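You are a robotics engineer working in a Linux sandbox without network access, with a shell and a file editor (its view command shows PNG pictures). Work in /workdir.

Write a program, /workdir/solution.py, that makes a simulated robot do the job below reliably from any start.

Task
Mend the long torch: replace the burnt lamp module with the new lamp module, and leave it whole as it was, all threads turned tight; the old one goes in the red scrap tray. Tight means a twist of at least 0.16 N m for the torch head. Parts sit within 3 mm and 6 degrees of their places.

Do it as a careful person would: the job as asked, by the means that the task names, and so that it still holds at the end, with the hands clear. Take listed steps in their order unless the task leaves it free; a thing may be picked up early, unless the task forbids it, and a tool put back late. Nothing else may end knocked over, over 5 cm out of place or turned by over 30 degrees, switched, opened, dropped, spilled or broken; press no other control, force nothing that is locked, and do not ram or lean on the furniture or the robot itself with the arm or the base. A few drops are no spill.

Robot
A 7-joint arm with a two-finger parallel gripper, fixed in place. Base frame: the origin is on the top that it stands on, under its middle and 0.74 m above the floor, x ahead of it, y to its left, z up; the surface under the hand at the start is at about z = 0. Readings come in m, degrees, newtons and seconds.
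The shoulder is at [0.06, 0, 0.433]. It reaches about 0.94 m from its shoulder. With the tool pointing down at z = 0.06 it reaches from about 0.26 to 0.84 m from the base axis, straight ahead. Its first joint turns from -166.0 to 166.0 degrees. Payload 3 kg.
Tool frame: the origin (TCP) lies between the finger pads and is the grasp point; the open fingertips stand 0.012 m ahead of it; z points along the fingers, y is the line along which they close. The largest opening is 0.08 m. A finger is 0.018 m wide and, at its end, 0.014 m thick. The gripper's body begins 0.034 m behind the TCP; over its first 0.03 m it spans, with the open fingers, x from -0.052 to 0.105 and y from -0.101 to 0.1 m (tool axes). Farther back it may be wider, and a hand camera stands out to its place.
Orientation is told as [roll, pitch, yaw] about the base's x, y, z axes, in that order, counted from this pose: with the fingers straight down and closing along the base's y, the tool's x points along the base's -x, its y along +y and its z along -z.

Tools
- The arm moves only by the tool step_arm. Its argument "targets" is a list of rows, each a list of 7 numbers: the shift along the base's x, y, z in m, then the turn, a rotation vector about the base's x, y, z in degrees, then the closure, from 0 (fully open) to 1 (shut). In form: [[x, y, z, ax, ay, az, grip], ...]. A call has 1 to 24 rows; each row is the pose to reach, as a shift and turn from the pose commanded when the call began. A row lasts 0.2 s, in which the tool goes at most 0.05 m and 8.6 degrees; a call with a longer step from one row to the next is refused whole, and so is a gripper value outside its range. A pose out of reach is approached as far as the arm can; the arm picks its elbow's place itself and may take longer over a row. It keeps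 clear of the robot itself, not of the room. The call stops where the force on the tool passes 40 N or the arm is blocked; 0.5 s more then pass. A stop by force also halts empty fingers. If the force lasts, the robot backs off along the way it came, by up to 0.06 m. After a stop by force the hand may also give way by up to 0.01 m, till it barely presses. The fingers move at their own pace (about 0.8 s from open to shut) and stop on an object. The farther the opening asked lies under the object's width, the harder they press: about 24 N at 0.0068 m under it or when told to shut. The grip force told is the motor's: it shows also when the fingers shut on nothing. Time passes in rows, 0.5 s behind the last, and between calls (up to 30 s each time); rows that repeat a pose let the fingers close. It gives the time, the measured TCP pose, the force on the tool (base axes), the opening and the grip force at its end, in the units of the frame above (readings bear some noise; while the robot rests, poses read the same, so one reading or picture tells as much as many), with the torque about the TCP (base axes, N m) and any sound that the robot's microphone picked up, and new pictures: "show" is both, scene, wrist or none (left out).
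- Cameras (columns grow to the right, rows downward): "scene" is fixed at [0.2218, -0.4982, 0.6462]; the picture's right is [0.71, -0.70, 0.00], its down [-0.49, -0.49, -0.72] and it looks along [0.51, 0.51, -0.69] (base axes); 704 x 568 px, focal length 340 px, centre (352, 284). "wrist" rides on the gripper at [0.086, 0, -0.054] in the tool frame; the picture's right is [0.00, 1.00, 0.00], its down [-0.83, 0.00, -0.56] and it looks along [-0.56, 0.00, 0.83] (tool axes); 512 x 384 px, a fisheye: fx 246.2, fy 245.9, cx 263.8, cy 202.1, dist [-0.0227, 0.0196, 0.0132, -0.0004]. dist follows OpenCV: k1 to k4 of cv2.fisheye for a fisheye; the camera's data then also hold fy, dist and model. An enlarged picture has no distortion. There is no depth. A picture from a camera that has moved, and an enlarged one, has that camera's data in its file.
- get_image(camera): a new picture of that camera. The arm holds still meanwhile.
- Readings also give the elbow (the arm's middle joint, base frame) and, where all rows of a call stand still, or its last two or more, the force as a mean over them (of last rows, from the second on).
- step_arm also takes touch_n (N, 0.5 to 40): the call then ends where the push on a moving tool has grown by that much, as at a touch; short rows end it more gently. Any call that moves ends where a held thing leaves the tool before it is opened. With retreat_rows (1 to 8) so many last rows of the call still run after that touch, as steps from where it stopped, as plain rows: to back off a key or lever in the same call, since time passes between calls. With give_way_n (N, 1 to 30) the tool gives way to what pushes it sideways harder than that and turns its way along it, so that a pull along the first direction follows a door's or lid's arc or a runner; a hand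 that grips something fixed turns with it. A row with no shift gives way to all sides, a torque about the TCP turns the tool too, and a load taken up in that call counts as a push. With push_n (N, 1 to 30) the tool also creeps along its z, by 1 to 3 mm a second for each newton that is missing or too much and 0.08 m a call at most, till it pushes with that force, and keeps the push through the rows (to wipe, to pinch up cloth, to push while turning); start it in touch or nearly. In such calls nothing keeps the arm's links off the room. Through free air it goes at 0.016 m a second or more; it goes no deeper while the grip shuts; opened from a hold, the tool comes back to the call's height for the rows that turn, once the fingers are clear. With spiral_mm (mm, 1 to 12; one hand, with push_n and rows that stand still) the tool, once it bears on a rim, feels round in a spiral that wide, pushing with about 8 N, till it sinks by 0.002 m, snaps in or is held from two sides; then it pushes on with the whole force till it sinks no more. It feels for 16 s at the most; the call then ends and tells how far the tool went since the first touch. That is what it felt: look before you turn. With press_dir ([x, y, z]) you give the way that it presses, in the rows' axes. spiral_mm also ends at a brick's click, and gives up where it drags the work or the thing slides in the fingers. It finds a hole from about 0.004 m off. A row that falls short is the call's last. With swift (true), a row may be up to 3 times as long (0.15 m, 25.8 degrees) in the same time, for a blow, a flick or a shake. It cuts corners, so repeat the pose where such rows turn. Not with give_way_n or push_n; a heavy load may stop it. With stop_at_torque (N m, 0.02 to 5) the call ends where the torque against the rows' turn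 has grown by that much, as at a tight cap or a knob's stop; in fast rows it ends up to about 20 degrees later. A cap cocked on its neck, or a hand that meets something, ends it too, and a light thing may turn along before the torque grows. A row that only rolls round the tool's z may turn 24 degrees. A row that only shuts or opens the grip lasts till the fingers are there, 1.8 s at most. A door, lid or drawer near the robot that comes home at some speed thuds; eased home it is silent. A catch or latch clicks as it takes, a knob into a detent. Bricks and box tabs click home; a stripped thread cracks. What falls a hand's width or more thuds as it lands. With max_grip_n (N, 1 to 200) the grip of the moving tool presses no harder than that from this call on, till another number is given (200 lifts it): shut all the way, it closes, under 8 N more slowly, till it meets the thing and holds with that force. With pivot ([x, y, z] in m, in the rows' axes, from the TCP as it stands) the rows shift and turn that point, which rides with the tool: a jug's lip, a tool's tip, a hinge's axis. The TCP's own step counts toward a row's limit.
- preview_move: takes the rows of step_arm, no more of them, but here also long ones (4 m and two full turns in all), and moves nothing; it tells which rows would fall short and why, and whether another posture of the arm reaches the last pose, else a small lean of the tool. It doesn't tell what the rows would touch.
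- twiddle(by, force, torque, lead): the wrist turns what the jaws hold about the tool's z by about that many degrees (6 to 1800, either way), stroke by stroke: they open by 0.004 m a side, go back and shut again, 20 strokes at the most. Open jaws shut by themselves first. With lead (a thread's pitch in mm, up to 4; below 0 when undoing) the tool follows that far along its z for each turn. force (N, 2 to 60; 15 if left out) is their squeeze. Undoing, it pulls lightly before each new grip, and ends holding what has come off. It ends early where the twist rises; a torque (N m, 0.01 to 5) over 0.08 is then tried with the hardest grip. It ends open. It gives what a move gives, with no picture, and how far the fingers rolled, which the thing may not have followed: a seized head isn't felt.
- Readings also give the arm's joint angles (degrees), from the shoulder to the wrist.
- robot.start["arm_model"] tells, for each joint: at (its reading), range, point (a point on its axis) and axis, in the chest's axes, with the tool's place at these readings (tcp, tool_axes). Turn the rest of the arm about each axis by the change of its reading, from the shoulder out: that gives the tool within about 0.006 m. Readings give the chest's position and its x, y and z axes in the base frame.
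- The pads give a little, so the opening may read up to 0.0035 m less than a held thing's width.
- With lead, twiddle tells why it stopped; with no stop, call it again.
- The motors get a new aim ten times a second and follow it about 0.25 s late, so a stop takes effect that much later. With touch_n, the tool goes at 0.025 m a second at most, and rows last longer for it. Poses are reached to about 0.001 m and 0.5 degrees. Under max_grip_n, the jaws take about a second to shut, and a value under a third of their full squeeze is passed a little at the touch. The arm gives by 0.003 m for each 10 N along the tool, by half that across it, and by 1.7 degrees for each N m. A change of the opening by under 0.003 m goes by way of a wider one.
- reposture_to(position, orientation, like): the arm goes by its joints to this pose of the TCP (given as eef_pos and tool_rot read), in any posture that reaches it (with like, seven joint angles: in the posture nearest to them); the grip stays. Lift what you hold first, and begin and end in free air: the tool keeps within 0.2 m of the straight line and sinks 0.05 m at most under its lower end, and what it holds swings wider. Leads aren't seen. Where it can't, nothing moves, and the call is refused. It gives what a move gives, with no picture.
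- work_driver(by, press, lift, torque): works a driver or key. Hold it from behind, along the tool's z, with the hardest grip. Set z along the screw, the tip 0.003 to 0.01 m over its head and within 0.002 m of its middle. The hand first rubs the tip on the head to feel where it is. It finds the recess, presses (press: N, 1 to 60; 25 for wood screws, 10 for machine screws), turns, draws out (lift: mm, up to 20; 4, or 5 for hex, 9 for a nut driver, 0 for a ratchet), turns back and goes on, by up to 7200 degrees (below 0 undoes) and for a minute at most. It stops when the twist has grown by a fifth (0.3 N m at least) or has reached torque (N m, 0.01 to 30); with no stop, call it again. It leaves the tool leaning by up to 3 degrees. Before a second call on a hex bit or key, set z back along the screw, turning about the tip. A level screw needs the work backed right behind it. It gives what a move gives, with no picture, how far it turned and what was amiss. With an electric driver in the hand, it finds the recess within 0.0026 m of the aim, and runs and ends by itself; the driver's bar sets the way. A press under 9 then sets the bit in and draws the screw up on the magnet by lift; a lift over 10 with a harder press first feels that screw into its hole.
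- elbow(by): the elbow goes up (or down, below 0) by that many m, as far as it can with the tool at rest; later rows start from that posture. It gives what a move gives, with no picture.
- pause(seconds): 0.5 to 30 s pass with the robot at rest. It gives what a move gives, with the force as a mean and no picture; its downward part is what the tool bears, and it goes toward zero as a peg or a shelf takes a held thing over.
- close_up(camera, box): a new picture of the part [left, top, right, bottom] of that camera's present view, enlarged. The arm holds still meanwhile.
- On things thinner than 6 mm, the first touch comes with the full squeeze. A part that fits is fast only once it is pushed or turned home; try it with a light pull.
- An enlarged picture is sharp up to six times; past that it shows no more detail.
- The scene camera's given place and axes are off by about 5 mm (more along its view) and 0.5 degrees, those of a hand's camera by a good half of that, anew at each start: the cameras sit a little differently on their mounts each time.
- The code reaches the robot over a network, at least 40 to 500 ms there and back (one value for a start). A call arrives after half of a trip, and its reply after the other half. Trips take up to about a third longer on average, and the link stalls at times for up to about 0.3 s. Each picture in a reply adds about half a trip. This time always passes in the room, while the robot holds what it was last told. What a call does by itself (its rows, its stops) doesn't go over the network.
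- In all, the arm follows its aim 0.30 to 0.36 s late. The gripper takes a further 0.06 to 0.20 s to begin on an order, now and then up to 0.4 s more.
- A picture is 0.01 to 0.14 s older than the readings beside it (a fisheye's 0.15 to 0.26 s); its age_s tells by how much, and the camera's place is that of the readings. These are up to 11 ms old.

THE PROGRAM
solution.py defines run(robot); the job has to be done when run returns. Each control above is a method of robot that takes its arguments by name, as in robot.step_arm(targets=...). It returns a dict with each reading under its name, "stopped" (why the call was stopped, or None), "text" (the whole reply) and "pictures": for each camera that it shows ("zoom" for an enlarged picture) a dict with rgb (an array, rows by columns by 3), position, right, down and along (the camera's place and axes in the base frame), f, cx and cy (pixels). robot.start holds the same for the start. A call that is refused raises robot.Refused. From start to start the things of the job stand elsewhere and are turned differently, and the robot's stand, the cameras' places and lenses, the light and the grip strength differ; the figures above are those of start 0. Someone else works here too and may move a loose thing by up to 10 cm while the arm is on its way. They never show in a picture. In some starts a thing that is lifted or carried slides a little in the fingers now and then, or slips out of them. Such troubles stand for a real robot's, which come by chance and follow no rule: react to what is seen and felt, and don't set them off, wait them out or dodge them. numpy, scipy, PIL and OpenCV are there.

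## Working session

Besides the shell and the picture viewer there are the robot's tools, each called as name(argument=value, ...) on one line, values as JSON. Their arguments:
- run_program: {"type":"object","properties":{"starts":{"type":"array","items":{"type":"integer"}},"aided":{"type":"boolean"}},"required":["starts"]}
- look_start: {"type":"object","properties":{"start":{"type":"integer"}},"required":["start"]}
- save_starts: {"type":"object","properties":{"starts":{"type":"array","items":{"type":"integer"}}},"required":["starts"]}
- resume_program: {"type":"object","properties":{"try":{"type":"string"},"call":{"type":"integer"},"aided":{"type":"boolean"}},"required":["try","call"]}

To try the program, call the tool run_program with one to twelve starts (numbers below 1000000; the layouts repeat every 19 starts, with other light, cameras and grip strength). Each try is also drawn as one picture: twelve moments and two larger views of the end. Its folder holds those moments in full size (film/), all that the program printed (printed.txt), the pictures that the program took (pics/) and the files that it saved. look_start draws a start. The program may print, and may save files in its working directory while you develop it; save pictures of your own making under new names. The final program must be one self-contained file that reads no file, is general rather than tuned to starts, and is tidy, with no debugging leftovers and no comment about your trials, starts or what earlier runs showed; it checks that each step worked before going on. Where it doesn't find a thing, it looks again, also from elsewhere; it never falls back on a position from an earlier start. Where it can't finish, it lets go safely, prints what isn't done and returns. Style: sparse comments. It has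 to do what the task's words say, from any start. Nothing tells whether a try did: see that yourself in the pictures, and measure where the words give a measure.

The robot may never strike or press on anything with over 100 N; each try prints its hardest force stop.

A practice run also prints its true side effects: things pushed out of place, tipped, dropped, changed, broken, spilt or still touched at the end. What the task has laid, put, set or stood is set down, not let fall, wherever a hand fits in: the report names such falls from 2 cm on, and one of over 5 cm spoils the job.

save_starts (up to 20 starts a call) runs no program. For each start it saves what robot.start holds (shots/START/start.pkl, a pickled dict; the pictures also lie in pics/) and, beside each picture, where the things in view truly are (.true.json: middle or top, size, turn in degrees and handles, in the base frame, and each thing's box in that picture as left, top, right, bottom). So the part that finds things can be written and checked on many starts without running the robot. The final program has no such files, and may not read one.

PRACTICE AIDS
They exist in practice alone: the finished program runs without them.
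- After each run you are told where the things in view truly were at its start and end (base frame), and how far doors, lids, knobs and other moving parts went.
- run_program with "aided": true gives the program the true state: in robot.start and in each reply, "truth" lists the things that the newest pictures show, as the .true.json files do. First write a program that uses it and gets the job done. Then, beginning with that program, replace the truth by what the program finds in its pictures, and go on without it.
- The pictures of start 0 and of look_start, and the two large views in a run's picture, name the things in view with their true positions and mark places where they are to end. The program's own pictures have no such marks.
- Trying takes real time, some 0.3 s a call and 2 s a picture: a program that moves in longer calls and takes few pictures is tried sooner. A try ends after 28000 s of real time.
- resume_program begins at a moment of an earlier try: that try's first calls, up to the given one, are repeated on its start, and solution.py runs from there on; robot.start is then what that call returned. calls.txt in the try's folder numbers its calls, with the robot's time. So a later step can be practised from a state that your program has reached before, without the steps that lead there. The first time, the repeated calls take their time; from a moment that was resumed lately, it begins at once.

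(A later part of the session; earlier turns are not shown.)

```bash
cd /workdir; cat dev/b_view.py
```

```text
# ---------------------------------------------------------------- pictures

class View:
    """A picture with its camera; the hand camera is placed by the tool's pose and its mount."""

    def __init__(self, picture, tool=None, mount=None):
        self.picture, self.tool, self.maps = picture, tool, {}
        self.rgb = picture["rgb"].astype(np.float32)
        if tool is None:
            self.origin = np.array(picture["position"])
            self.axes = np.array([picture[key] for key in ("right", "down", "along")]).T
        else:
            self.place(mount)

    def place(self, mount):
        position, axes = self.tool
        self.origin = position + axes @ mount[:3]
        self.axes = axes @ Rotation.from_rotvec(mount[3:]).as_matrix()

    def project(self, points):
        x, y, z = np.moveaxis(((points - self.origin) @ self.axes).astype(np.float32), -1, 0)
        camera = self.picture
        if "dist" in camera:
            off_axis = np.hypot(x, y) + 1e-9
            angle = np.minimum(np.arctan2(off_axis, z), 1.5)
            scale = angle * np.polyval([*camera["dist"][::-1], 1], angle ** 2) / off_axis
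        else:
            scale = 1 / np.maximum(z, 1e-3)
        return np.stack([camera["cx"] + camera["f"] * scale * x,
                         camera["cy"] + camera.get("fy", camera["f"]) * scale * y], -1).astype(np.float32)

    def sample(self, image, pixels, beyond=0.0):
        """An image's values at rows of pixels."""
        return cv2.remap(image, pixels, None, cv2.INTER_LINEAR, borderValue=(beyond,) * 4)

    def edges(self, spread):
        """Sharp edges, as vectors at twice their angle, nearly free of the light's strength."""
        if spread not in self.maps:
            image = blur(np.log(self.rgb + 14), 1.0)
            dx, dy = cv2.Sobel(image, -1, 1, 0, scale=1 / 8), cv2.Sobel(image, -1, 0, 1, scale=1 / 8)
            strength = np.sqrt((dx * dx + dy * dy).sum(2)) + 1e-6
            field = np.stack([(dy * dy - dx * dx).sum(2), -2 * (dx * dy).sum(2)], -1) / strength[..., None] ** 2
            field *= np.tanh(0.6 * strength / (blur(strength, 4) + 0.02))[..., None]
            self.maps[spread] = blur(field, spread) * math.hypot(1, spread / 1.6)
        return self.maps[spread]

    def follows(self, points, tangents, spread):
        """How well the picture's edges run along curves: up to 1 at each point."""
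        pixels = self.project(points)
        x, y = np.moveaxis(unit(self.project(points + 0.0005 * tangents) - pixels), -1, 0)
        field = self.sample(self.edges(spread), pixels)
        return field[..., 0] * (x * x - y * y) + field[..., 1] * 2 * x * y

    @cached_property
    def colours(self):
        """Maps from 0 to 1 of a few kinds of colour, judged against the table's wood."""
        red, green, blue = np.moveaxis(np.log(blur(self.rgb, 0.7) + 6), -1, 0)
        warmth = red - blue
        wooden = (red - green > 0.08) & (red - green < 0.4) & (warmth > 0.28) & (warmth < 0.9) & (green > 3.5)
        wood_warmth, wood_light = (np.median(warmth[wooden]), np.median(green[wooden])) if wooden.any() else (0.45, 4.6)
        dim, grey = ramp(wood_light - green, 0.45, 0.8), ramp(wood_warmth - warmth, 0.06, 0.18)
        maps = {"olive": ramp(2 * green - red - blue, 0.22, 0.45),
                "dim": dim,
                "dark": dim * ramp(-warmth, -0.8, -0.6),
                "red": ramp(red - green - np.maximum(green - blue, 0.1), 0.15, 0.4),
                "grey": grey,
                "pale": grey * ramp(green - wood_light, -0.8, -0.5)}
        for image in maps.values():
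            image[self.hidden()] = np.nan
        return maps

    def colour(self, name, points):
        """A kind of colour at rows of points; not a number where they are not in the picture."""
        return self.sample(self.colours[name], self.project(points), np.nan)

    def sees(self, point, obstacles=()):
        ray = point + np.arange(0.03, 0.3, 0.01)[:, None] * unit(self.origin - point)
        return np.isfinite(self.colour("red", point[None, None])).all() and all(d(ray).min() > 0 for d in obstacles)

    def hidden(self):
        """The pixels that show the hand, or nothing."""
        camera, mask = self.picture, np.zeros(self.rgb.shape[:2], bool)
        if "dist" in camera:
            rows, columns = np.indices(mask.shape)
            mask |= np.hypot(columns - camera["cx"], rows - camera["cy"]) > 1.04 * camera["f"]
        if self.tool is not None:
            position, axes = self.tool
            mask[max(0, int(self.project(position + axes @ [0.009, 0, 0.014])[1])):] = True
        return mask

    def pixels_per_metre(self, point):
        return self.picture["f"] / np.linalg.norm(point - self.origin)

    def spread(self, tolerance, point):
        return max(0.7, round(tolerance * self.pixels_per_metre(point) * 2) / 2)


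def blur(image, sigma):
    return cv2.GaussianBlur(image, (0, 0), sigma)


def grid(*ranges):
    return np.stack(np.meshgrid(*ranges, indexing="ij"), -1).reshape(-1, len(ranges))


def scores(score, candidates):
    return np.concatenate([score(candidates[i:i + 2000]) for i in range(0, len(candidates), 2000)])


def climb(score, start, steps, halvings=4):
    """Walks uphill from a start; gives the place reached and its score."""
    moves = grid(*[(0, -1, 1)] * len(steps))
    moves = moves[abs(moves).sum(1) <= (3 if len(steps) <= 3 else 2)] * steps
    for _ in range(60):
        values = score(start + moves)
        start = start + moves[values.argmax()]
        if values.argmax() == 0:
            moves, halvings = moves / 2, halvings - 1
            if halvings < 0:
                break
    return start, float(values.max())


def contour(part, centres, axes, eye, count):
    """Points, tangents and weights of the lines that an eye sees on a part, for many poses at once."""
    sight = eye - centres
    above = (sight * axes).sum(-1, keepdims=True)
    toward = sight - above * axes
    distance = np.linalg.norm(toward, axis=-1, keepdims=True)
    toward, axes = unit(toward)[:, None], axes[:, None]
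    aside, shares = np.cross(axes, toward), (np.arange(count) + 0.5) / count * 2 - 1
    limb = np.arccos(np.minimum(part.radius / distance, 1))
    points, tangents, weights = [], [], []

    def add(radius, height, angle, weight, straight=False):
        cos, sin = np.cos(angle)[..., None], np.sin(angle)[..., None]
        points.append(centres[:, None] + radius * (cos * toward + sin * aside) + height * axes)
        tangents.append(np.broadcast_to(axes if straight else cos * aside - sin * toward, points[-1].shape))
        weights.append(np.broadcast_to(weight, points[-1].shape[:2]))

    for radius, height in [*((part.radius, height) for height in part.rims), *part.rings]:
        height -= part.height / 2
        faces_eye = (abs(height) > part.height / 2 - 0.002) & (above * np.sign(height) > abs(height) + 0.05 * distance)
        arc = np.where(faces_eye, np.pi, limb)
        add(radius, height, arc * shares, arc * radius * (faces_eye | (radius > 0.98 * part.radius)))
    for side in (-1, 1):
        add(part.radius, shares[::2, None] * part.height / 2, side * limb,
            part.height * distance / np.hypot(distance, above), straight=True)
    return np.hstack(points), np.hstack(tangents), np.hstack(weights)


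def likeness(part, views, centres, axes, tolerance):
    """How well a part's lines lie on edges, within about a tolerance in metres."""
    total = 0
    for view in views:
        spread = view.spread(tolerance, centres.mean(0))
        points, tangents, weights = contour(part, centres, axes, view.origin, 24 if spread > 2 else 60)
        total += (view.follows(points, tangents, spread) * weights).sum(1) / weights.sum(1)
    return total / len(views)
```

```bash
cd /workdir; cat dev/b2_find.py
```

```text
# ---------------------------------------------------------------- finding things

def ramp(values, low, high):
    return np.clip((values - low) / (high - low), 0, 1).astype(np.float32)


def circle(radius, z, count=12):
    return np.array([radius * heading(angle) + z * UP for angle in np.arange(count) * 360 / count])


def rectangle(length, width, z):
    shares = np.linspace(-0.5, 0.5, 7)
    sides = np.vstack([grid(shares, (-0.5, 0.5)), grid((-0.5, 0.5), shares[1:-1])])
    return np.c_[sides * [length, width], np.full(len(sides), z)]


def placed(points, places):
    """Points of a pattern at many places, each given as x, y and a turn."""
    angle = np.radians(places[:, 2:])
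    x, y, z = points.T
    return np.stack([places[:, :1] + x * np.cos(angle) - y * np.sin(angle),
                     places[:, 1:2] + x * np.sin(angle) + y * np.cos(angle), z + 0 * angle], -1)


def share(views, colour, points, places):
    """How much of a pattern has a colour, at many places, as far as it is in sight."""
    points = placed(points, places)
    values = np.hstack([view.colour(colour, points) for view in views])
    return (np.nansum(values, 1) + 0.1) / (np.isfinite(values).sum(1) + 1)


def peaks(candidates, values, apart, count):
    found, values = [], values.copy()
    while len(found) < count and values.max() > 0:
        found.append((candidates[values.argmax()], float(values.max())))
        values[np.linalg.norm(candidates[:, :2] - found[-1][0][:2], axis=1) < apart] = 0
    return found


def around(xy, reach, step, *more):
    offsets = np.arange(-(reach // step), reach // step + 1) * step
    return grid(xy[0] + offsets, xy[1] + offsets, *more)


def on_table(places):
    """Which places lie in the part of the table that the arm can work on."""
    xy = places[:, :2]
    return (np.linalg.norm(xy, axis=1) < 0.88) & (ROBOT_STAND(np.c_[xy, np.zeros(len(xy))]) > 0.01)


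def torch_candidates(views):
    """Places with an olive column over a dark foot, the likeliest first."""
    shaft = grid([0], [0], np.linspace(0.055, 0.15, 8))
    foot, ground = circle(0.026, 0.015, 8), circle(0.085, 0, 8)

    def score(places):
        return sum(share([view], "olive", shaft, places) ** 0.5 * share([view], "dark", foot, places)
                   * (1 - share([view], "dark", ground, places)) for view in views)

    places = around((0, 0), 0.88, 0.007, [0])
    places = places[on_table(places)]
    return [(place[:2], value) for place, value in peaks(places, scores(score, places), 0.05, 4)]


def find_holder(views, torch):
    """The direction of the holder's long side."""
    places = grid(torch[:1], torch[1:], np.arange(0, 180, 2))
    inside, beyond = rectangle(0.11, 0.06, 0.008), rectangle(0.13, 0.081, 0.008)
    values = share(views, "dark", inside, places) - share(views, "dark", beyond, places)
    return places[values.argmax(), 2]


def find_leaflet(views, torch):
    """The middle of the leaflet's lower edge and that edge's direction, with a score."""
    def face(across, rise):
        return grid(across, rise) @ [[1, 0, 0], [0, LEAFLET_RUN, LEAFLET_HEIGHT]]

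    def contrast(places, margin):
        half, rises = LEAFLET_WIDTH / 2, np.linspace(0.05, 0.5, 6)
        across, lowest = np.linspace(margin - half, half - margin, 14), margin / LEAFLET_HEIGHT
        borders = [(face(across, [lowest]), grid(across, [-margin], [0]), 2)]
        borders += [(face([side * (half - margin)], rises), face([side * (half + margin)], rises), 0.5)
                    for side in (-1, 1)]
        return sum(weight * (share(views, "pale", inside, places) - share(views, "pale", beyond, places))
                   for inside, beyond, weight in borders) / 3

    places = np.vstack([np.c_[placed(grid(np.arange(-0.24, 0.25, 0.03), np.arange(0.06, 0.3, 0.012), [0]),
                                     np.array([[*torch, turn]]))[0, :, :2], np.full(17 * 20, turn)]
                        for turn in range(0, 360, 5)])
    place = places[scores(lambda p: contrast(p, 0.018), places).argmax()]
    for margin in (0.012, 0.005):
        place, value = climb(lambda p: contrast(p, margin), place, [margin, margin, 200 * margin], 2)
    return (place[:2], place[2]), value


def find_wall(views, torch, angle):
    """A point and the direction of the foot of the wall behind the leaflet, or None."""
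    across = np.r_[np.linspace(-0.55, -0.25, 10), np.linspace(0.25, 0.55, 10)]
    places = np.array([[*(torch + back * heading(turn + 90)[:2]), turn]
                       for back in np.arange(0.32, 0.55, 0.005) for turn in angle + np.arange(-12, 13)])
    values = sum(np.sign(margin) * share(views, "grey", grid(across, [margin], [0]), places)
                 for margin in (-0.02, -0.008, 0.008, 0.02)) / 2
    place = places[values.argmax()]
    return (place[:2], place[2]) if values.max() > 0.15 else None


def find_tray(views, near, reach):
    """The tray's middle and direction, with a score."""
    length, width, height = TRAY_SIZE

    def contrast(places, margin):
        inside, beyond = (np.vstack([rectangle(length + grown, width + grown, z) for z in (0.002, height)])
                          for grown in (-2 * margin, 2 * margin))
        return share(views, "red", inside, places) - share(views, "red", beyond, places)

    places = around(near, reach, 0.012, [0])
    redness = scores(lambda p: share(views, "red", circle(0.032, height), p), places) * on_table(places)
    best = (near, 0.0), 0.0
    for place, _ in peaks(places, redness, 0.08, 3):
        turned = around(place, 0.031, 0.006, np.arange(0, 180, 10))
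        place = turned[contrast(turned, 0.007).argmax()]
        for margin in (0.006, 0.003):
            place, value = climb(lambda p: contrast(p, margin), place, [margin, margin, 800 * margin], 2)
        if value > best[1]:
            best = (place[:2], place[2]), value
    return best


def fit(part, views, states, moves, tolerance):
    """The best of some states (middle and axis), refined by the allowed moves; with its score."""
    def score(states):
        return likeness(part, views, states[:, :3], unit(states[:, 3:]), tolerance)

    state = states[scores(score, states).argmax()]
    while True:
        tolerance /= 2.5
        steps = np.full(len(moves), 2 * tolerance)
        amounts, value = climb(lambda a: score(state + a @ moves), np.zeros(len(moves)), steps, 2)
        state = state + amounts @ moves
        if tolerance < 0.0002:
            return Pose(state[:3], unit(state[3:])), value


def shifts(*directions):
    return np.c_[directions, np.zeros((len(directions), 3))]


def fit_nearby(part, views, pose, reach):
    """A part's pose, if it has only been shifted and turned on its floor."""
    moves = np.vstack([np.eye(6)[:2], np.r_[np.zeros(3), 50 * np.cross(UP, pose.axis)]])
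    states = around(pose.centre, reach, 0.002, pose.centre[2:], *pose.axis[:, None])
    return fit(part, views, states, moves[:2 if abs(pose.axis[2]) == 1 else 3], 0.001)


def resting_states(part, xy, floors, tilt, reach):
    """The states of a plain cylinder that rests near a place at a tilt."""
    cos, sin = heading(tilt)[:2]
    turn = 180 if tilt == 90 else 360
    angles = np.linspace(0, turn, max(1, round(turn / 15 * sin)), endpoint=False)
    return np.vstack([around(xy, reach, 0.2 * part.radius, np.array(floors) + extent(part, cos),
                             *(sin * heading(angle) + cos * UP)[:, None]) for angle in angles])


def best_state(part, views, states):
    values = scores(lambda s: likeness(part.plain, views, s[:, :3], s[:, 3:], 0.1 * part.radius), states)
    return states[values.argmax()], values.max()


def fit_free(part, views, states):
    """The pose of a part's plain outline, which does not tell its top from its foot."""
    state, _ = best_state(part, views, states)
    aside = unit(np.cross(state[3:], [0.3, 0.9, 0.1]))
    swings = np.c_[np.zeros((2, 3)), np.array([aside, np.cross(state[3:], aside)]) / part.radius]
    return fit(part.plain, views, state[None], np.vstack([np.eye(6)[:3], swings]), 0.1 * part.radius)


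def end_marks(part, views, pose):
    """How clearly the rings on a part's end faces show where a pose would have them."""
    side = unit(np.cross(pose.axis, [0.3, 0.9, 0.1]))
    ring = circle(1, 0, 48)[None, :, :2] @ [side, np.cross(pose.axis, side)]
    total, weights = 0.0, 0.01
    for view in views:
        for radius, height in part.rings:
            middle = pose.centre + (height - part.height / 2) * pose.axis
            facing = unit(view.origin - middle) @ pose.axis * np.sign(height - part.height / 2)
            if radius < part.radius and facing > 0:
                spread = view.spread(0.0003, middle)
                clearness = view.follows(middle + radius * ring, np.cross(pose.axis, ring), spread).mean()
                total, weights = total + facing ** 2 * (clearness - 0.25), weights + facing ** 2
    return total / weights


def has_colour(part, views, pose):
    """Whether the side of a part that faces the cameras looks as it should."""
    if part.colour is None:
        return True
    values = []
    for view in views:
        sight = view.origin - pose.centre
        side = pose.centre + part.radius * unit(sight - sight @ pose.axis * pose.axis)
        line = side + np.linspace(-0.3, 0.3, 7)[None, :, None] * part.height * pose.axis
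        values.append(view.colour(part.colour, line))
    values = np.hstack(values)
    return not np.isfinite(values).any() or np.nanmean(values) > 0.3


def settled(part, pose):
    """A pose without the small errors of a part that rests squarely on a known floor."""
    if abs(pose.axis[2]) > 0.99:
        axis = np.sign(pose.axis[2]) * UP
    elif abs(pose.axis[2]) < 0.1:
        axis = unit(pose.axis * [1, 1, 0])
    else:
        return pose
    lowest = pose.centre[2] - extent(part, axis[2])
    error = min((lowest - floor for floor in (0.0, TRAY_FLOOR, part.seat)), key=abs)
    return Pose(pose.centre - (error if abs(error) < 0.003 or lowest < 0 else 0) * UP, axis)


def fit_bezel(view, centre, reach):
    sight = unit(centre - view.origin)
    aside = unit(np.cross(sight, UP))
    states = around(centre, reach, 0.002, centre[2] + np.array([-0.004, 0, 0.004]), [0], [0], [1])
    return fit(BEZEL, [view], states, shifts(aside, np.cross(aside, sight), 3 * sight), 0.001)


def fit_held(part, view, pose):
    """A held part can only slide between the pads and swing about the line that joins them."""
    x, y, z = view.tool[1].T
    sight = unit(pose.centre - view.origin - (pose.centre - view.origin) @ y * y)
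    swing = np.cross(y, pose.axis)
    moves = np.vstack([shifts(np.cross(y, sight), 2 * sight), np.r_[np.zeros(3), 50 * swing]])
    tries = grid(np.arange(-0.009, 0.0091, 0.0015), np.arange(-0.006, 0.0181, 0.0015), np.arange(-0.6, 0.61, 0.1))
    states = np.r_[pose.centre, pose.axis] + tries @ np.vstack([shifts(x, z), np.r_[np.zeros(3), swing]])
    return fit(part, [view], states, moves, 0.0008)


def calibrate(views, sightings, mount, torch):
    """The hand camera's true mount and the torch's place, from the bezel's places in the camera's frame."""
    def errors(x):
        found = [(x[:6] - mount) / ([0.003] * 3 + [0.005] * 3)]
        for view, there in zip(views, sightings):
            view.place(x[:6])
            error = (at(x[6:], BEZEL.seat + BEZEL.height / 2) - view.origin) @ view.axes - there
            found.append((error - 0.7 * (error @ unit(there)) * unit(there)) / 0.0002)
        return np.concatenate(found)

    result = least_squares(errors, np.r_[mount, torch], x_scale=0.001, loss="soft_l1", f_scale=2)
    return result.x[:6], result.x[6:]


class TableMap:
    """Where the table shows something other than bare wood."""
    STEP = 0.003

    def __init__(self, views, middle, reach, obstacles):
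        self.places, self.obstacles = around(middle, reach, self.STEP, [0.008]), obstacles
        side = round(len(self.places) ** 0.5)
        points = self.places.reshape(side, side, 3)
        self.layers = np.array([self.oddness(view, points, obstacles) for view in views])

    @staticmethod
    def oddness(view, points, obstacles):
        coarse = points[::3, ::3]
        sight = (view.origin - coarse) / (view.origin[2] - coarse[..., 2:])
        rays = coarse + np.arange(0, min(0.26, view.origin[2]), 0.02)[:, None, None, None] * sight
        room = np.min([distance(rays).min(0) for distance in obstacles], 0).astype(np.float32)
        room = np.pad(cv2.resize(room, None, fx=3, fy=3), (0, 1), "edge")[1:len(points) + 1, 1:len(points) + 1]
        foreign = view.colour("red", points) + view.colour("pale", points)
        seen = np.isfinite(foreign) & (room > 0.008)
        smooth = blur(view.rgb, 0.4 * TableMap.STEP * view.pixels_per_metre(points.mean((0, 1))))
        image = 60 * np.log(view.sample(smooth, view.project(points)) / 6 + 1)
        weights = seen[..., None] * np.ones(3, np.float32)
        filled = np.where(weights, image, blur(image * weights, 12) / (blur(weights, 12) + 1e-6))
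        red, green, blue = np.moveaxis(image - cv2.medianBlur(filled.astype(np.uint8), 31) - 0.5, -1, 0) / 60
        odd = np.sqrt(green ** 2 + 9 * (red - green) ** 2 + 9 * (green - blue) ** 2)
        return np.where(seen, np.maximum(odd, 0.5 * foreign), np.nan)

    def bare(self, xy, radius):
        near = np.linalg.norm(self.places[:, :2] - xy, axis=1) < radius
        odd = np.fmin.reduce(self.layers).ravel()[near]
        return np.isfinite(odd).mean() > 0.5 and (odd > 0.4).sum() * self.STEP ** 2 < 0.016 ** 2

    def things(self, radius):
        """The places that look most like a thing of this size."""
        seen = np.isfinite(self.layers)
        spread = 0.6 * radius / self.STEP
        odd = np.array([blur(np.nan_to_num(np.minimum(layer, 0.8)), spread) for layer in self.layers])
        standing_out = odd - 0.7 * np.array([blur(layer, 3 * spread) for layer in odd])
        values = ((standing_out * seen).sum(0) / (seen.sum(0) + 0.5)).ravel() * on_table(self.places)
        return [place[:2] for place, _ in peaks(self.places, values, 2.5 * radius, 10)]


def guesses(part, views, table, tray):
    """The places on the table or in the tray at which a part may be, the likeliest first."""
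    found, things = [], table.things(part.radius)
    for xy, reach in [(tray, 0.05 - part.radius), *((xy, 0.6 * part.radius + 0.005) for xy in things)]:
        seeing = [view for view in views if view.sees(at(xy, 0.015), table.obstacles)]
        if seeing:
            states = np.vstack([resting_states(part, xy, [0.002], tilt, reach) for tilt in (0, 90)])
            found.append(best_state(part, seeing, states))
    return [state[:2] for state, _ in sorted(found, key=lambda guess: -guess[1])]


class Eyes:
    """The hand camera."""

    def __init__(self, robot, arm):
        self.robot, self.arm = robot, arm
        self.lens = robot.start["pictures"]["wrist"]
        given = View(self.lens)
        self.mount = np.r_[(given.origin - arm.position) @ arm.axes,
                           Rotation.from_matrix(arm.axes.T @ given.axes).as_rotvec()]

    def view(self, picture):
        return View(picture, (self.arm.position, self.arm.axes), self.mount)

    def wide(self):
        return self.view(self.robot.get_image(camera="wrist")["pictures"]["wrist"])

    def zoom(self, point, reach):
        whole = self.view(self.lens)
        half = max(43, reach * whole.pixels_per_metre(point))
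        middle, limit = whole.project(point), np.array(whole.rgb.shape[1::-1]) - 1
        low, high = np.clip(middle - half, 0, limit).astype(int), np.clip(middle + half, 0, limit).astype(int)
        if (high - low).min() < half:
            return self.wide()
        return self.view(self.robot.close_up(camera="wrist", box=[*low.tolist(), *high.tolist()])["pictures"]["zoom"])

    def locate(self, part, pose, reach=0.012):
        """A part's exact pose, if it is still about where it was."""
        views = [self.zoom(pose.centre, max(part.radius, part.height / 2) + reach + 0.01)]
        seen, value = fit_nearby(part, views, pose, reach)
        return seen if value > GOOD_FIT and (part is OLD_LAMP or has_colour(part, views, seen)) else None

    def in_hand(self, part, grip):
        """A held part's pose in the tool frame, given the one it last had."""
        position, axes = self.arm.position, self.arm.axes
        if abs(grip.axis[1]) > 0.5:
            return grip
        pose = Pose(position + axes @ grip.centre, axes @ grip.axis)
        seen, value = fit_held(part, self.zoom(pose.centre + 0.004 * axes[:, 2], part.radius + 0.024), pose)
        return Pose((seen.centre - position) @ axes, seen.axis @ axes) if value > GOOD_FIT else grip
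```

```bash
cd /workdir; head -420 dev/d_job.py
```

```text
# ---------------------------------------------------------------- the job

class Dropped(Exception):
    pass


@dataclass
class Approach:
    """A tool pose, and the direction from which it is reached."""
    point: np.ndarray
    yaw: float
    lean: float = 0.0
    slanted: bool = False

    def __post_init__(self):
        self.axes = tool_axes(self.yaw, self.lean)
        self.back = -self.axes[:, 2] if self.slanted else UP


LEANS = (0, 10, -10, 20, -18, 30, -25)
LEAN_LIMITS = (-25, 45)
TURNS = sorted(range(-105, 200, 5), key=lambda turn: abs(turn - 30))


class Job:
    def __init__(self, robot):
        self.robot = robot
        self.arm = Arm(robot)
        self.kinematics = self.arm.kinematics
        self.eyes = Eyes(robot, self.arm)
        self.torch = self.holder_angle = self.leaflet = self.wall = self.tray = self.table = None
        self.places = {}
        self.held = self.grip = None
        self.way_out = UP
        self.to_do = ["taking the torch apart", "scrapping the burnt lamp module",
                      "putting the torch together with the new lamp module", "tightening the torch head"]

    # ------------------------------------------------------------ moving about

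    def obstacles(self, without=None):
        if self.leaflet is None:
            return [lambda p: p[..., 2] - LEAFLET_HEIGHT - 0.005]
        found = [ROBOT_STAND, leaflet_wedge(*self.leaflet),
                 column(self.torch, 0.015, 0, 0.102), column(self.torch, 0.024, 0.102, NECK.seat),
                 column(self.torch, 0.021, NECK.seat, NECK.seat + NECK.height),
                 block(self.torch, self.holder_angle, 0.058, 0.058, 0.042),
                 block(self.torch, self.holder_angle, 0.118, 0.069, 0.010)]
        if self.wall:
            found.append(wall_face(*self.wall))
        if self.tray:
            found.append(tray_walls(*self.tray))
        return found + [cylinder(pose, part.radius, part.height + 0.008)
                        for part, pose in self.places.items() if part is not without]

    def outline(self):
        """Points of the hand and its load, in the tool frame."""
        load = [rims(self.held, self.grip)] if self.held else []
        return np.vstack([HAND_POINTS, finger_points(self.arm.gap), *load])

    def radial(self, point):
        return bearing(point[:2] - self.kinematics.shoulder[:2])

    def within_reach(self, xy, near, far):
        shoulder = self.kinematics.shoulder[:2]
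        return shoulder + unit(xy[:2] - shoulder) * np.clip(np.linalg.norm(xy[:2] - shoulder), near, far)

    def postures(self, xy, leans):
        return [(self.radial(xy) + turn, lean) for lean in leans for turn in TURNS]

    def plan(self, target, postures, gap, without=None, wanted=0.02, least=0.002):
        """The first posture (yaw, lean) that leaves room, else the roomiest; target gives the TCP's place for each."""
        obstacles, fingers = self.obstacles(without), finger_points(gap)
        steps = np.array([0, 0.015, 0.03, 0.045, 0.06, 0.08, 0.1, 0.14, 0.2])[:, None, None]
        best, best_room = None, least
        for yaw, lean in postures:
            for slanted in (False, True)[:2 if lean else 1]:
                way = Approach(target(yaw, lean), yaw, lean, slanted)
                path = way.point + steps * way.back
                tips = path + fingers @ way.axes.T
                room = clearance(tips, obstacles) + 0.004 if tips[..., 2].min() > 0.001 else 0
                room = wanted if room > 0.012 else room
                if room <= best_room:
                    continue
                hand = path + HAND_POINTS @ way.axes.T
                room = min(room, hand[..., 2].min() + 0.012, clearance(hand, obstacles))
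                if room <= best_room or hand[..., 2].min() < 0.005:
                    continue
                joints = self.kinematics.solve(way.point, way.axes)
                if joints is None or self.kinematics.wrist_clearance(joints, obstacles) < 0.01:
                    continue
                if self.kinematics.solve(way.point + 0.14 * way.back, way.axes) is None:
                    continue
                if room >= wanted:
                    return way
                best, best_room = way, room + 0.0005
        return best

    def travel(self, way, distance=0.0):
        """Goes over everything in the way to the given distance short of an approach's pose."""
        arm, obstacles, outline = self.arm, self.obstacles(), self.outline()
        goal = way.point + distance * way.back
        for height in np.arange(0.07, 0.46, 0.02):
            start = arm.aim + self.way_out * max(0, min(height - arm.aim[2], 0.14 * self.way_out[2])) / self.way_out[2]
            end = goal + way.back * max(0, min(height - goal[2], (0.14 - distance) * way.back[2])) / way.back[2]
            rise, fall = at(start, max(height, start[2])), at(end, max(height, end[2]))
            first = self.kinematics.solve(rise, arm.aim_axes, arm.joints)
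            last = self.kinematics.solve(fall, way.axes)
            if first is None or last is None:
                continue
            poses = [self.kinematics.forward(q) for q in np.linspace(first, last, 24)]
            swept = np.array([tcp + outline @ axes.T for tcp, axes, _, _ in poses])
            if min(clearance(swept, obstacles), swept[..., 2].min()) > 0.018:
                break
        else:
            raise Failure("there is no clear way for the arm")
        for point in (start, rise):
            if np.linalg.norm(point - arm.aim) > 0.001:
                self.expect(arm.line(point, settle=0))
        if not arm.repose(fall, way.axes, last):
            self.expect(not arm.stopped)
            for tcp, axes, _, _ in poses[3::4]:
                self.expect(arm.line(tcp, axes, settle=0))
        self.way_out = way.back
        if np.linalg.norm(end - arm.aim) > 0.001 and way.slanted:
            self.expect(arm.line(end, settle=0))
        self.expect(arm.line(goal, settle=2))

    def expect(self, arrived=True):
        if self.held and (self.arm.gap < 0.01 or "left the tool" in (self.arm.stopped or "")):
            raise Dropped
        if not arrived:
            raise Failure(f"the arm did not get where it should ({self.arm.stopped})")

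    def touch(self, position, step=0.002, force=3.0):
        """Creeps toward a position; tells whether something was met."""
        met = not self.arm.line(position, step=step, settle=0, touch_n=force)
        self.expect()
        return met

    # ------------------------------------------------------------ looking about

    def look_round(self, xy, look, height=LOOKOUT, turns=(-60, 45, 150)):
        """Looks from three sides, from above a place or as near to it as is safe."""
        offset = xy[:2] - self.torch
        xy = self.within_reach(self.torch + unit(offset) * min(np.linalg.norm(offset), 0.18), 0.26, 0.72)
        if wrap(bearing(self.arm.aim_axes[:, 1]) - 90 - self.radial(xy), 45) > 45:
            turns = turns[::-1]
        seen = []
        for turn in turns:
            self.travel(Approach(at(xy, height), self.radial(xy) + turn))
            seen.append(look())
        return seen

    def find_torch(self):
        views = [View(self.robot.start["pictures"]["scene"]), self.eyes.view(self.eyes.lens)]
        sweep = [0.55 * heading(angle)[:2] for angle in (0, 40, -40, 80, -80, 120, -120)]
        for xy in [xy for xy, _ in torch_candidates(views)[:2]] + sweep:
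            lookout = self.within_reach(xy - 0.06 * heading(self.radial(xy))[:2], 0.3, 0.47)
            self.travel(Approach(at(lookout, LOOKOUT + 0.02), self.radial(xy)))
            views.append(self.eyes.wide())
            for guess, _ in torch_candidates(views):
                top = at(guess, BEZEL.seat + BEZEL.height / 2)
                bezel, value = fit_nearby(BEZEL, [self.eyes.zoom(top, 0.075)], Pose(top, UP), 0.045)
                if value > GOOD_FIT:
                    return bezel.centre[:2]
        raise Failure("the torch was not found")

    def sight_bezel(self):
        """A view of the torch head's bezel, and the bezel's place in the camera's frame if it shows there."""
        top = at(self.torch, BEZEL.seat + BEZEL.height / 2)
        view = self.eyes.zoom(top, 0.042)
        bezel, value = fit_bezel(view, top, 0.016)
        return view, (bezel.centre - view.origin) @ view.axes if value > GOOD_FIT else None

    def calibrate(self, sightings, nominal):
        good = [(view, there) for view, there in sightings if there is not None]
        if len(good) < max(3, len(sightings) - 1):
            raise Failure("the torch head was not seen well enough")
        self.eyes.mount, self.torch = calibrate(*zip(*good), nominal, self.torch)

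    def survey(self):
        self.torch, nominal = self.find_torch(), self.eyes.mount
        views, sightings = zip(*self.look_round(self.torch, lambda: (self.eyes.wide(), self.sight_bezel())))
        self.calibrate(sightings, nominal)
        for view in views:
            view.place(self.eyes.mount)
        self.holder_angle = find_holder(views, self.torch)
        self.leaflet = find_leaflet(views, self.torch)[0]
        self.wall = find_wall(views, self.torch, self.leaflet[1])
        self.places = {part: self.seated(part) for part in (OLD_LAMP, REFLECTOR, HEAD)}
        self.calibrate([*sightings, *self.look_round(self.torch, self.sight_bezel, 0.215, (-75, 45, 165))], nominal)
        self.find_tray(views, self.torch)
        self.table = TableMap(views, self.torch, 0.42, self.obstacles())
        if not self.spot(NEW_LAMP, views, self.table):
            self.search(NEW_LAMP, self.torch)

    def lookouts(self, xy):
        ring = [self.torch + 0.2 * heading(self.radial(self.torch) + turn)[:2] for turn in (0, 90, -90, 180)]
        return [xy[:2], self.torch, *ring]

    def find_tray(self, views, near):
        lookouts = self.lookouts(near)
        while True:
            tray, value = find_tray(views, near, 0.45)
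            if value > 0.4:
                self.tray = tray
                return
            if not lookouts:
                raise Failure("the scrap tray was not found")
            views = self.look_round(lookouts.pop(0), self.eyes.wide)

    def could_rest(self, part, pose):
        lowest = pose.centre[2] - extent(part, pose.axis[2])
        if self.on_torch(pose):
            return lowest > part.seat - 0.003
        return -0.004 < lowest < 0.014 and clearance(pose.centre, self.obstacles()) > 0.005

    def make_out(self, part, views, xy, floors):
        """The plain outline of a part that rests near a place, or None."""
        fits = [fit_free(part, views, resting_states(part, xy, floors, tilt, 0.012)) for tilt in (0, 20, 45, 70, 90)]
        fits = [(pose, value) for pose, value in fits if self.could_rest(part, pose) and has_colour(part, views, pose)]
        pose, value = max(fits, key=lambda found: found[1], default=(None, 0))
        return pose if value > GOOD_FIT else None

    def inspect(self, part, xy, floors=(0.0, 0.006)):
        """Notes how a part rests near a place; tells whether it is there."""
        point, obstacles = at(xy, floors[0] + part.radius), self.obstacles()
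        views = self.look_round(xy, lambda: self.eyes.zoom(point, part.height / 2 + 0.035), LOOKOUT - 0.02)
        views = [view for view in views if view.sees(point, obstacles)]
        pose = self.make_out(part, views, xy, floors) if len(views) > 1 else None
        if pose is None:
            return False
        if pose.tilt > 45 and part is not OLD_LAMP:
            self.places[part] = pose
            views += self.look_at_end(part, pose)
            pose, _ = fit_free(part, views, np.r_[pose.centre, pose.axis][None])
        both = (settled(part, Pose(pose.centre, sign * pose.axis)) for sign in (1, -1))
        self.places[part] = max(both, key=lambda either: end_marks(part, views, either))
        return True

    def look_at_end(self, part, pose):
        """A slanting view of one end of a lying part, if there is room for one."""
        postures = [(bearing(pose.axis) + end + aside, -10) for aside in (0, 25, -25) for end in (0, 180)]
        for height in (0.07, 0.12, 0.18):
            way = self.plan(lambda yaw, _: pose.centre + height * (UP - 0.4 * heading(yaw)), postures, self.arm.gap,
                            least=0.015)
            if way:
                self.travel(way)
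                return [self.eyes.zoom(pose.centre, part.height / 2 + 0.025)]
        return []

    def spot(self, part, views, table):
        """Inspects the likeliest places on the table; tells whether the part was found."""
        return any(self.inspect(part, xy) for xy in guesses(part, views, table, self.tray[0])[:3])

    def search(self, part, near):
        """Finds a part that is not where it was thought to be."""
        self.places.pop(part, None)
        floors = np.arange(part.seat, self.rim() + 0.005, 0.005)
        torch_open = self.rim() < HEAD.seat + HEAD.height
        for lookout in self.lookouts(near):
            if torch_open and np.linalg.norm(lookout - self.torch) < 0.05 and self.inspect(part, self.torch, floors):
                return
            views = self.look_round(lookout, self.eyes.wide)
            self.find_tray(views, self.tray[0])
            if self.spot(part, views, TableMap(views, lookout, 0.42, self.obstacles())):
                return
        raise Failure(f"the {part.name} was not found")

    # ------------------------------------------------------------ taking

    def seated(self, part):
        return Pose(at(self.torch, part.seat + part.height / 2), UP)

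    def on_torch(self, pose):
        return np.linalg.norm(pose.centre[:2] - self.torch) < 0.03 and pose.centre[2] > 0.1

    def rim(self):
        """The height of the torch with what is on it."""
        tops = [pose.centre[2] + part.height / 2 + 0.004 for part, pose in self.places.items() if self.on_torch(pose)]
        return max([NECK.seat + NECK.height, *tops])

    @staticmethod
    def grasp_point(part, pose, lean, endwise=False):
        dip = 0.012 * math.cos(math.radians(lean)) + 0.009 * math.sin(math.radians(abs(lean)))
        if abs(pose.axis[2]) > 0.7:
            upward = pose.axis * np.sign(pose.axis[2])
            return pose.centre + (part.grasp - part.height / 2) * upward + max(0.0, dip - 0.012) * UP
        point = pose.centre + (not endwise) * (min(part.grasp, part.height - 0.003) - part.height / 2) * pose.axis
        return at(point, max(point[2], pose.centre[2] - extent(part, pose.axis[2]) + dip + 0.003))

    @staticmethod
    def righting_postures(pose, low=LEAN_LIMITS[0], high=LEAN_LIMITS[1]):
        """The postures from which leaning the other way raises a lying part."""
        return [(bearing(pose.axis) + 180, low), (bearing(pose.axis), high)]

    def grasp_choices(self, part, pose):
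        """Sets of postures for a part, those from which it can be righted farthest first."""
        def across(turns):
            return [(bearing(pose.axis) + turn + end, lean) for turn in turns for lean in LEANS for end in (0, 180)]

        if pose.tilt > 170 and part is not OLD_LAMP:
            yield self.postures(pose.centre, LEAN_LIMITS), False
            yield self.postures(pose.centre, (-18, 38)), False
        if not 10 < pose.tilt < 170:
            yield self.postures(pose.centre, LEANS), False
            return
        if pose.tilt > 45 and part is not OLD_LAMP:
            yield self.righting_postures(pose), False
            yield self.righting_postures(pose, -18, 42), False
        yield across((0, 12, -12)), False
        if 60 < pose.tilt < 120:
            yield across((90, 78, 102)), True
        yield across((24, -24)), False

    def grasp(self, part, pose):
        """An approach and an opening for taking a part."""
        slack = 0.016 if part.radius < 0.015 else 0.024
        if pose.tilt == 0 and self.on_torch(pose):
            return Approach(self.grasp_point(part, pose, 0), self.radial(pose.centre) + 30), 2 * part.radius + slack
        for least, slack in ((0.006, slack), (0.001, 0.011)):
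            for postures, endwise in self.grasp_choices(part, pose):
                gap = slack + (part.height + 0.004 if endwise else 2 * part.radius)
                way = self.plan(lambda _, lean: self.grasp_point(part, pose, lean, endwise), postures, gap,
                                without=part, least=least)
                if way:
                    return way, min(gap, MAX_GAP)
        raise Failure(f"the hand does not fit round the {part.name}")

    def close_on(self, part, pose):
        """Shuts the jaws; tells whether the part is between them."""
        arm = self.arm
        arm.shut(40)
        axis = pose.axis @ arm.axes
        axis = unit(axis * ([0, 1, 0] if abs(axis[1]) > 0.7 else [1, 0, 1]))
        if abs(arm.gap - 2 * extent(part, axis[1])) > 0.005:
            return False
        self.held, self.grip = part, Pose((pose.centre - arm.position) @ arm.axes * [1, 0, 1], axis)
        self.places.pop(part, None)
        return True

    def take(self, part):
        arm = self.arm
        for _ in range(8):
            pose = self.places[part]
            if part is HEAD and self.on_torch(pose) and pose.centre[2] < self.seated(HEAD).centre[2] + 0.007:
                return self.unscrew()
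            way, gap = self.grasp(part, pose)
            self.travel(way, 0.06)
            arm.open(gap)
            seen = self.eyes.locate(part, pose)
            if seen is None:
                self.search(part, pose.centre)
                continue
            self.places[part] = seen
            if np.linalg.norm(seen.centre - pose.centre) > 0.004 or seen.axis @ pose.axis < 0.99:
                continue
            way.point = way.point + (seen.centre - pose.centre) * [1, 1, 0]
            if not self.touch(way.point + 0.003 * way.back, 0.004) and arm.exactly(way.point, way.axes):
                if self.close_on(part, seen):
                    self.expect(arm.line(way.point + 0.012 * UP, step=0.004, settle=0))
                    self.expect(arm.line(arm.aim + 0.028 * way.back, step=0.01, settle=0))
                    return
                arm.open(gap)
            self.expect(arm.line(way.point + 0.06 * way.back))
        raise Failure(f"the {part.name} could not be grasped")

    # ------------------------------------------------------------ putting

    def upright_lean(self):
        """The lean at which the held part stands upright."""
        return math.degrees(math.atan2(self.grip.axis[0], -self.grip.axis[2])) if abs(self.grip.axis[1]) < 0.5 else 0

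    def resting(self, xy, floor):
        """For plan: the TCP's place with the held part down on a floor."""
        def target(yaw, lean):
            axes = tool_axes(yaw, lean)
            return at(xy, floor + extent(self.held, (axes @ self.grip.axis)[2])) - axes @ self.grip.centre
        return target

    def let_go(self, slack):
        arm = self.arm
        pose = Pose(arm.position + arm.axes @ self.grip.centre, arm.axes @ self.grip.axis)
        arm.open(2 * extent(self.held, self.grip.axis[1]) + slack)
        self.held = None
        return pose

    def set_down(self, way, xy, floor):
        """Sets the held part down and sees how it has come to rest; tells whether the floor was as expected."""
        arm, part = self.arm, self.held
        self.grip = self.eyes.in_hand(part, self.grip)
        point = self.resting(xy, floor)(way.yaw, way.lean)
        met = self.touch(point + 0.008 * way.back, 0.005) or self.touch(at(arm.aim, point[2] - 0.012))
        if not met or arm.position[2] > point[2] + 0.008:
            self.expect(arm.line(point + 0.07 * way.back))
            return False
        pose = self.let_go(0.014)
        self.expect(arm.line(arm.aim + 0.06 * way.back, step=0.012, settle=2))
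        seen = self.eyes.locate(part, Pose(at(pose.centre, floor + part.height / 2), UP), 0.016)
        if seen and pose.tilt < 45:
            self.places[part] = seen
        elif not self.inspect(part, pose.centre):
            self.search(part, pose.centre)
        return True

    def free_spots(self):
        spots = np.vstack([at(self.torch, 0) + circle(radius, 0.01, 36) for radius in np.arange(0.11, 0.27, 0.025)])
        reach = np.linalg.norm(spots[:, :2] - self.kinematics.shoulder[:2], axis=1)
        room = np.min([distance(spots) for distance in self.obstacles()], 0)
        usable = (reach > 0.3) & (reach < 0.72) & (room > 0.05)
        spots, room = spots[usable, :2], room[usable]
        cost = np.linalg.norm(spots - self.torch, axis=1) + 2 * np.maximum(0, 0.08 - room)
        for xy in [self.tray[0]] + [pose.centre[:2] for pose in self.places.values() if not self.on_torch(pose)]:
            cost += 3 * np.maximum(0, 0.15 - np.linalg.norm(spots - xy, axis=1))
        return (xy for xy in spots[np.argsort(cost)] if self.table.bare(xy, 0.045))

    def leads_on(self, xy, yaw, lean):
        """Whether the held part, set down like this, stands or lies so that it can be righted next."""
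```

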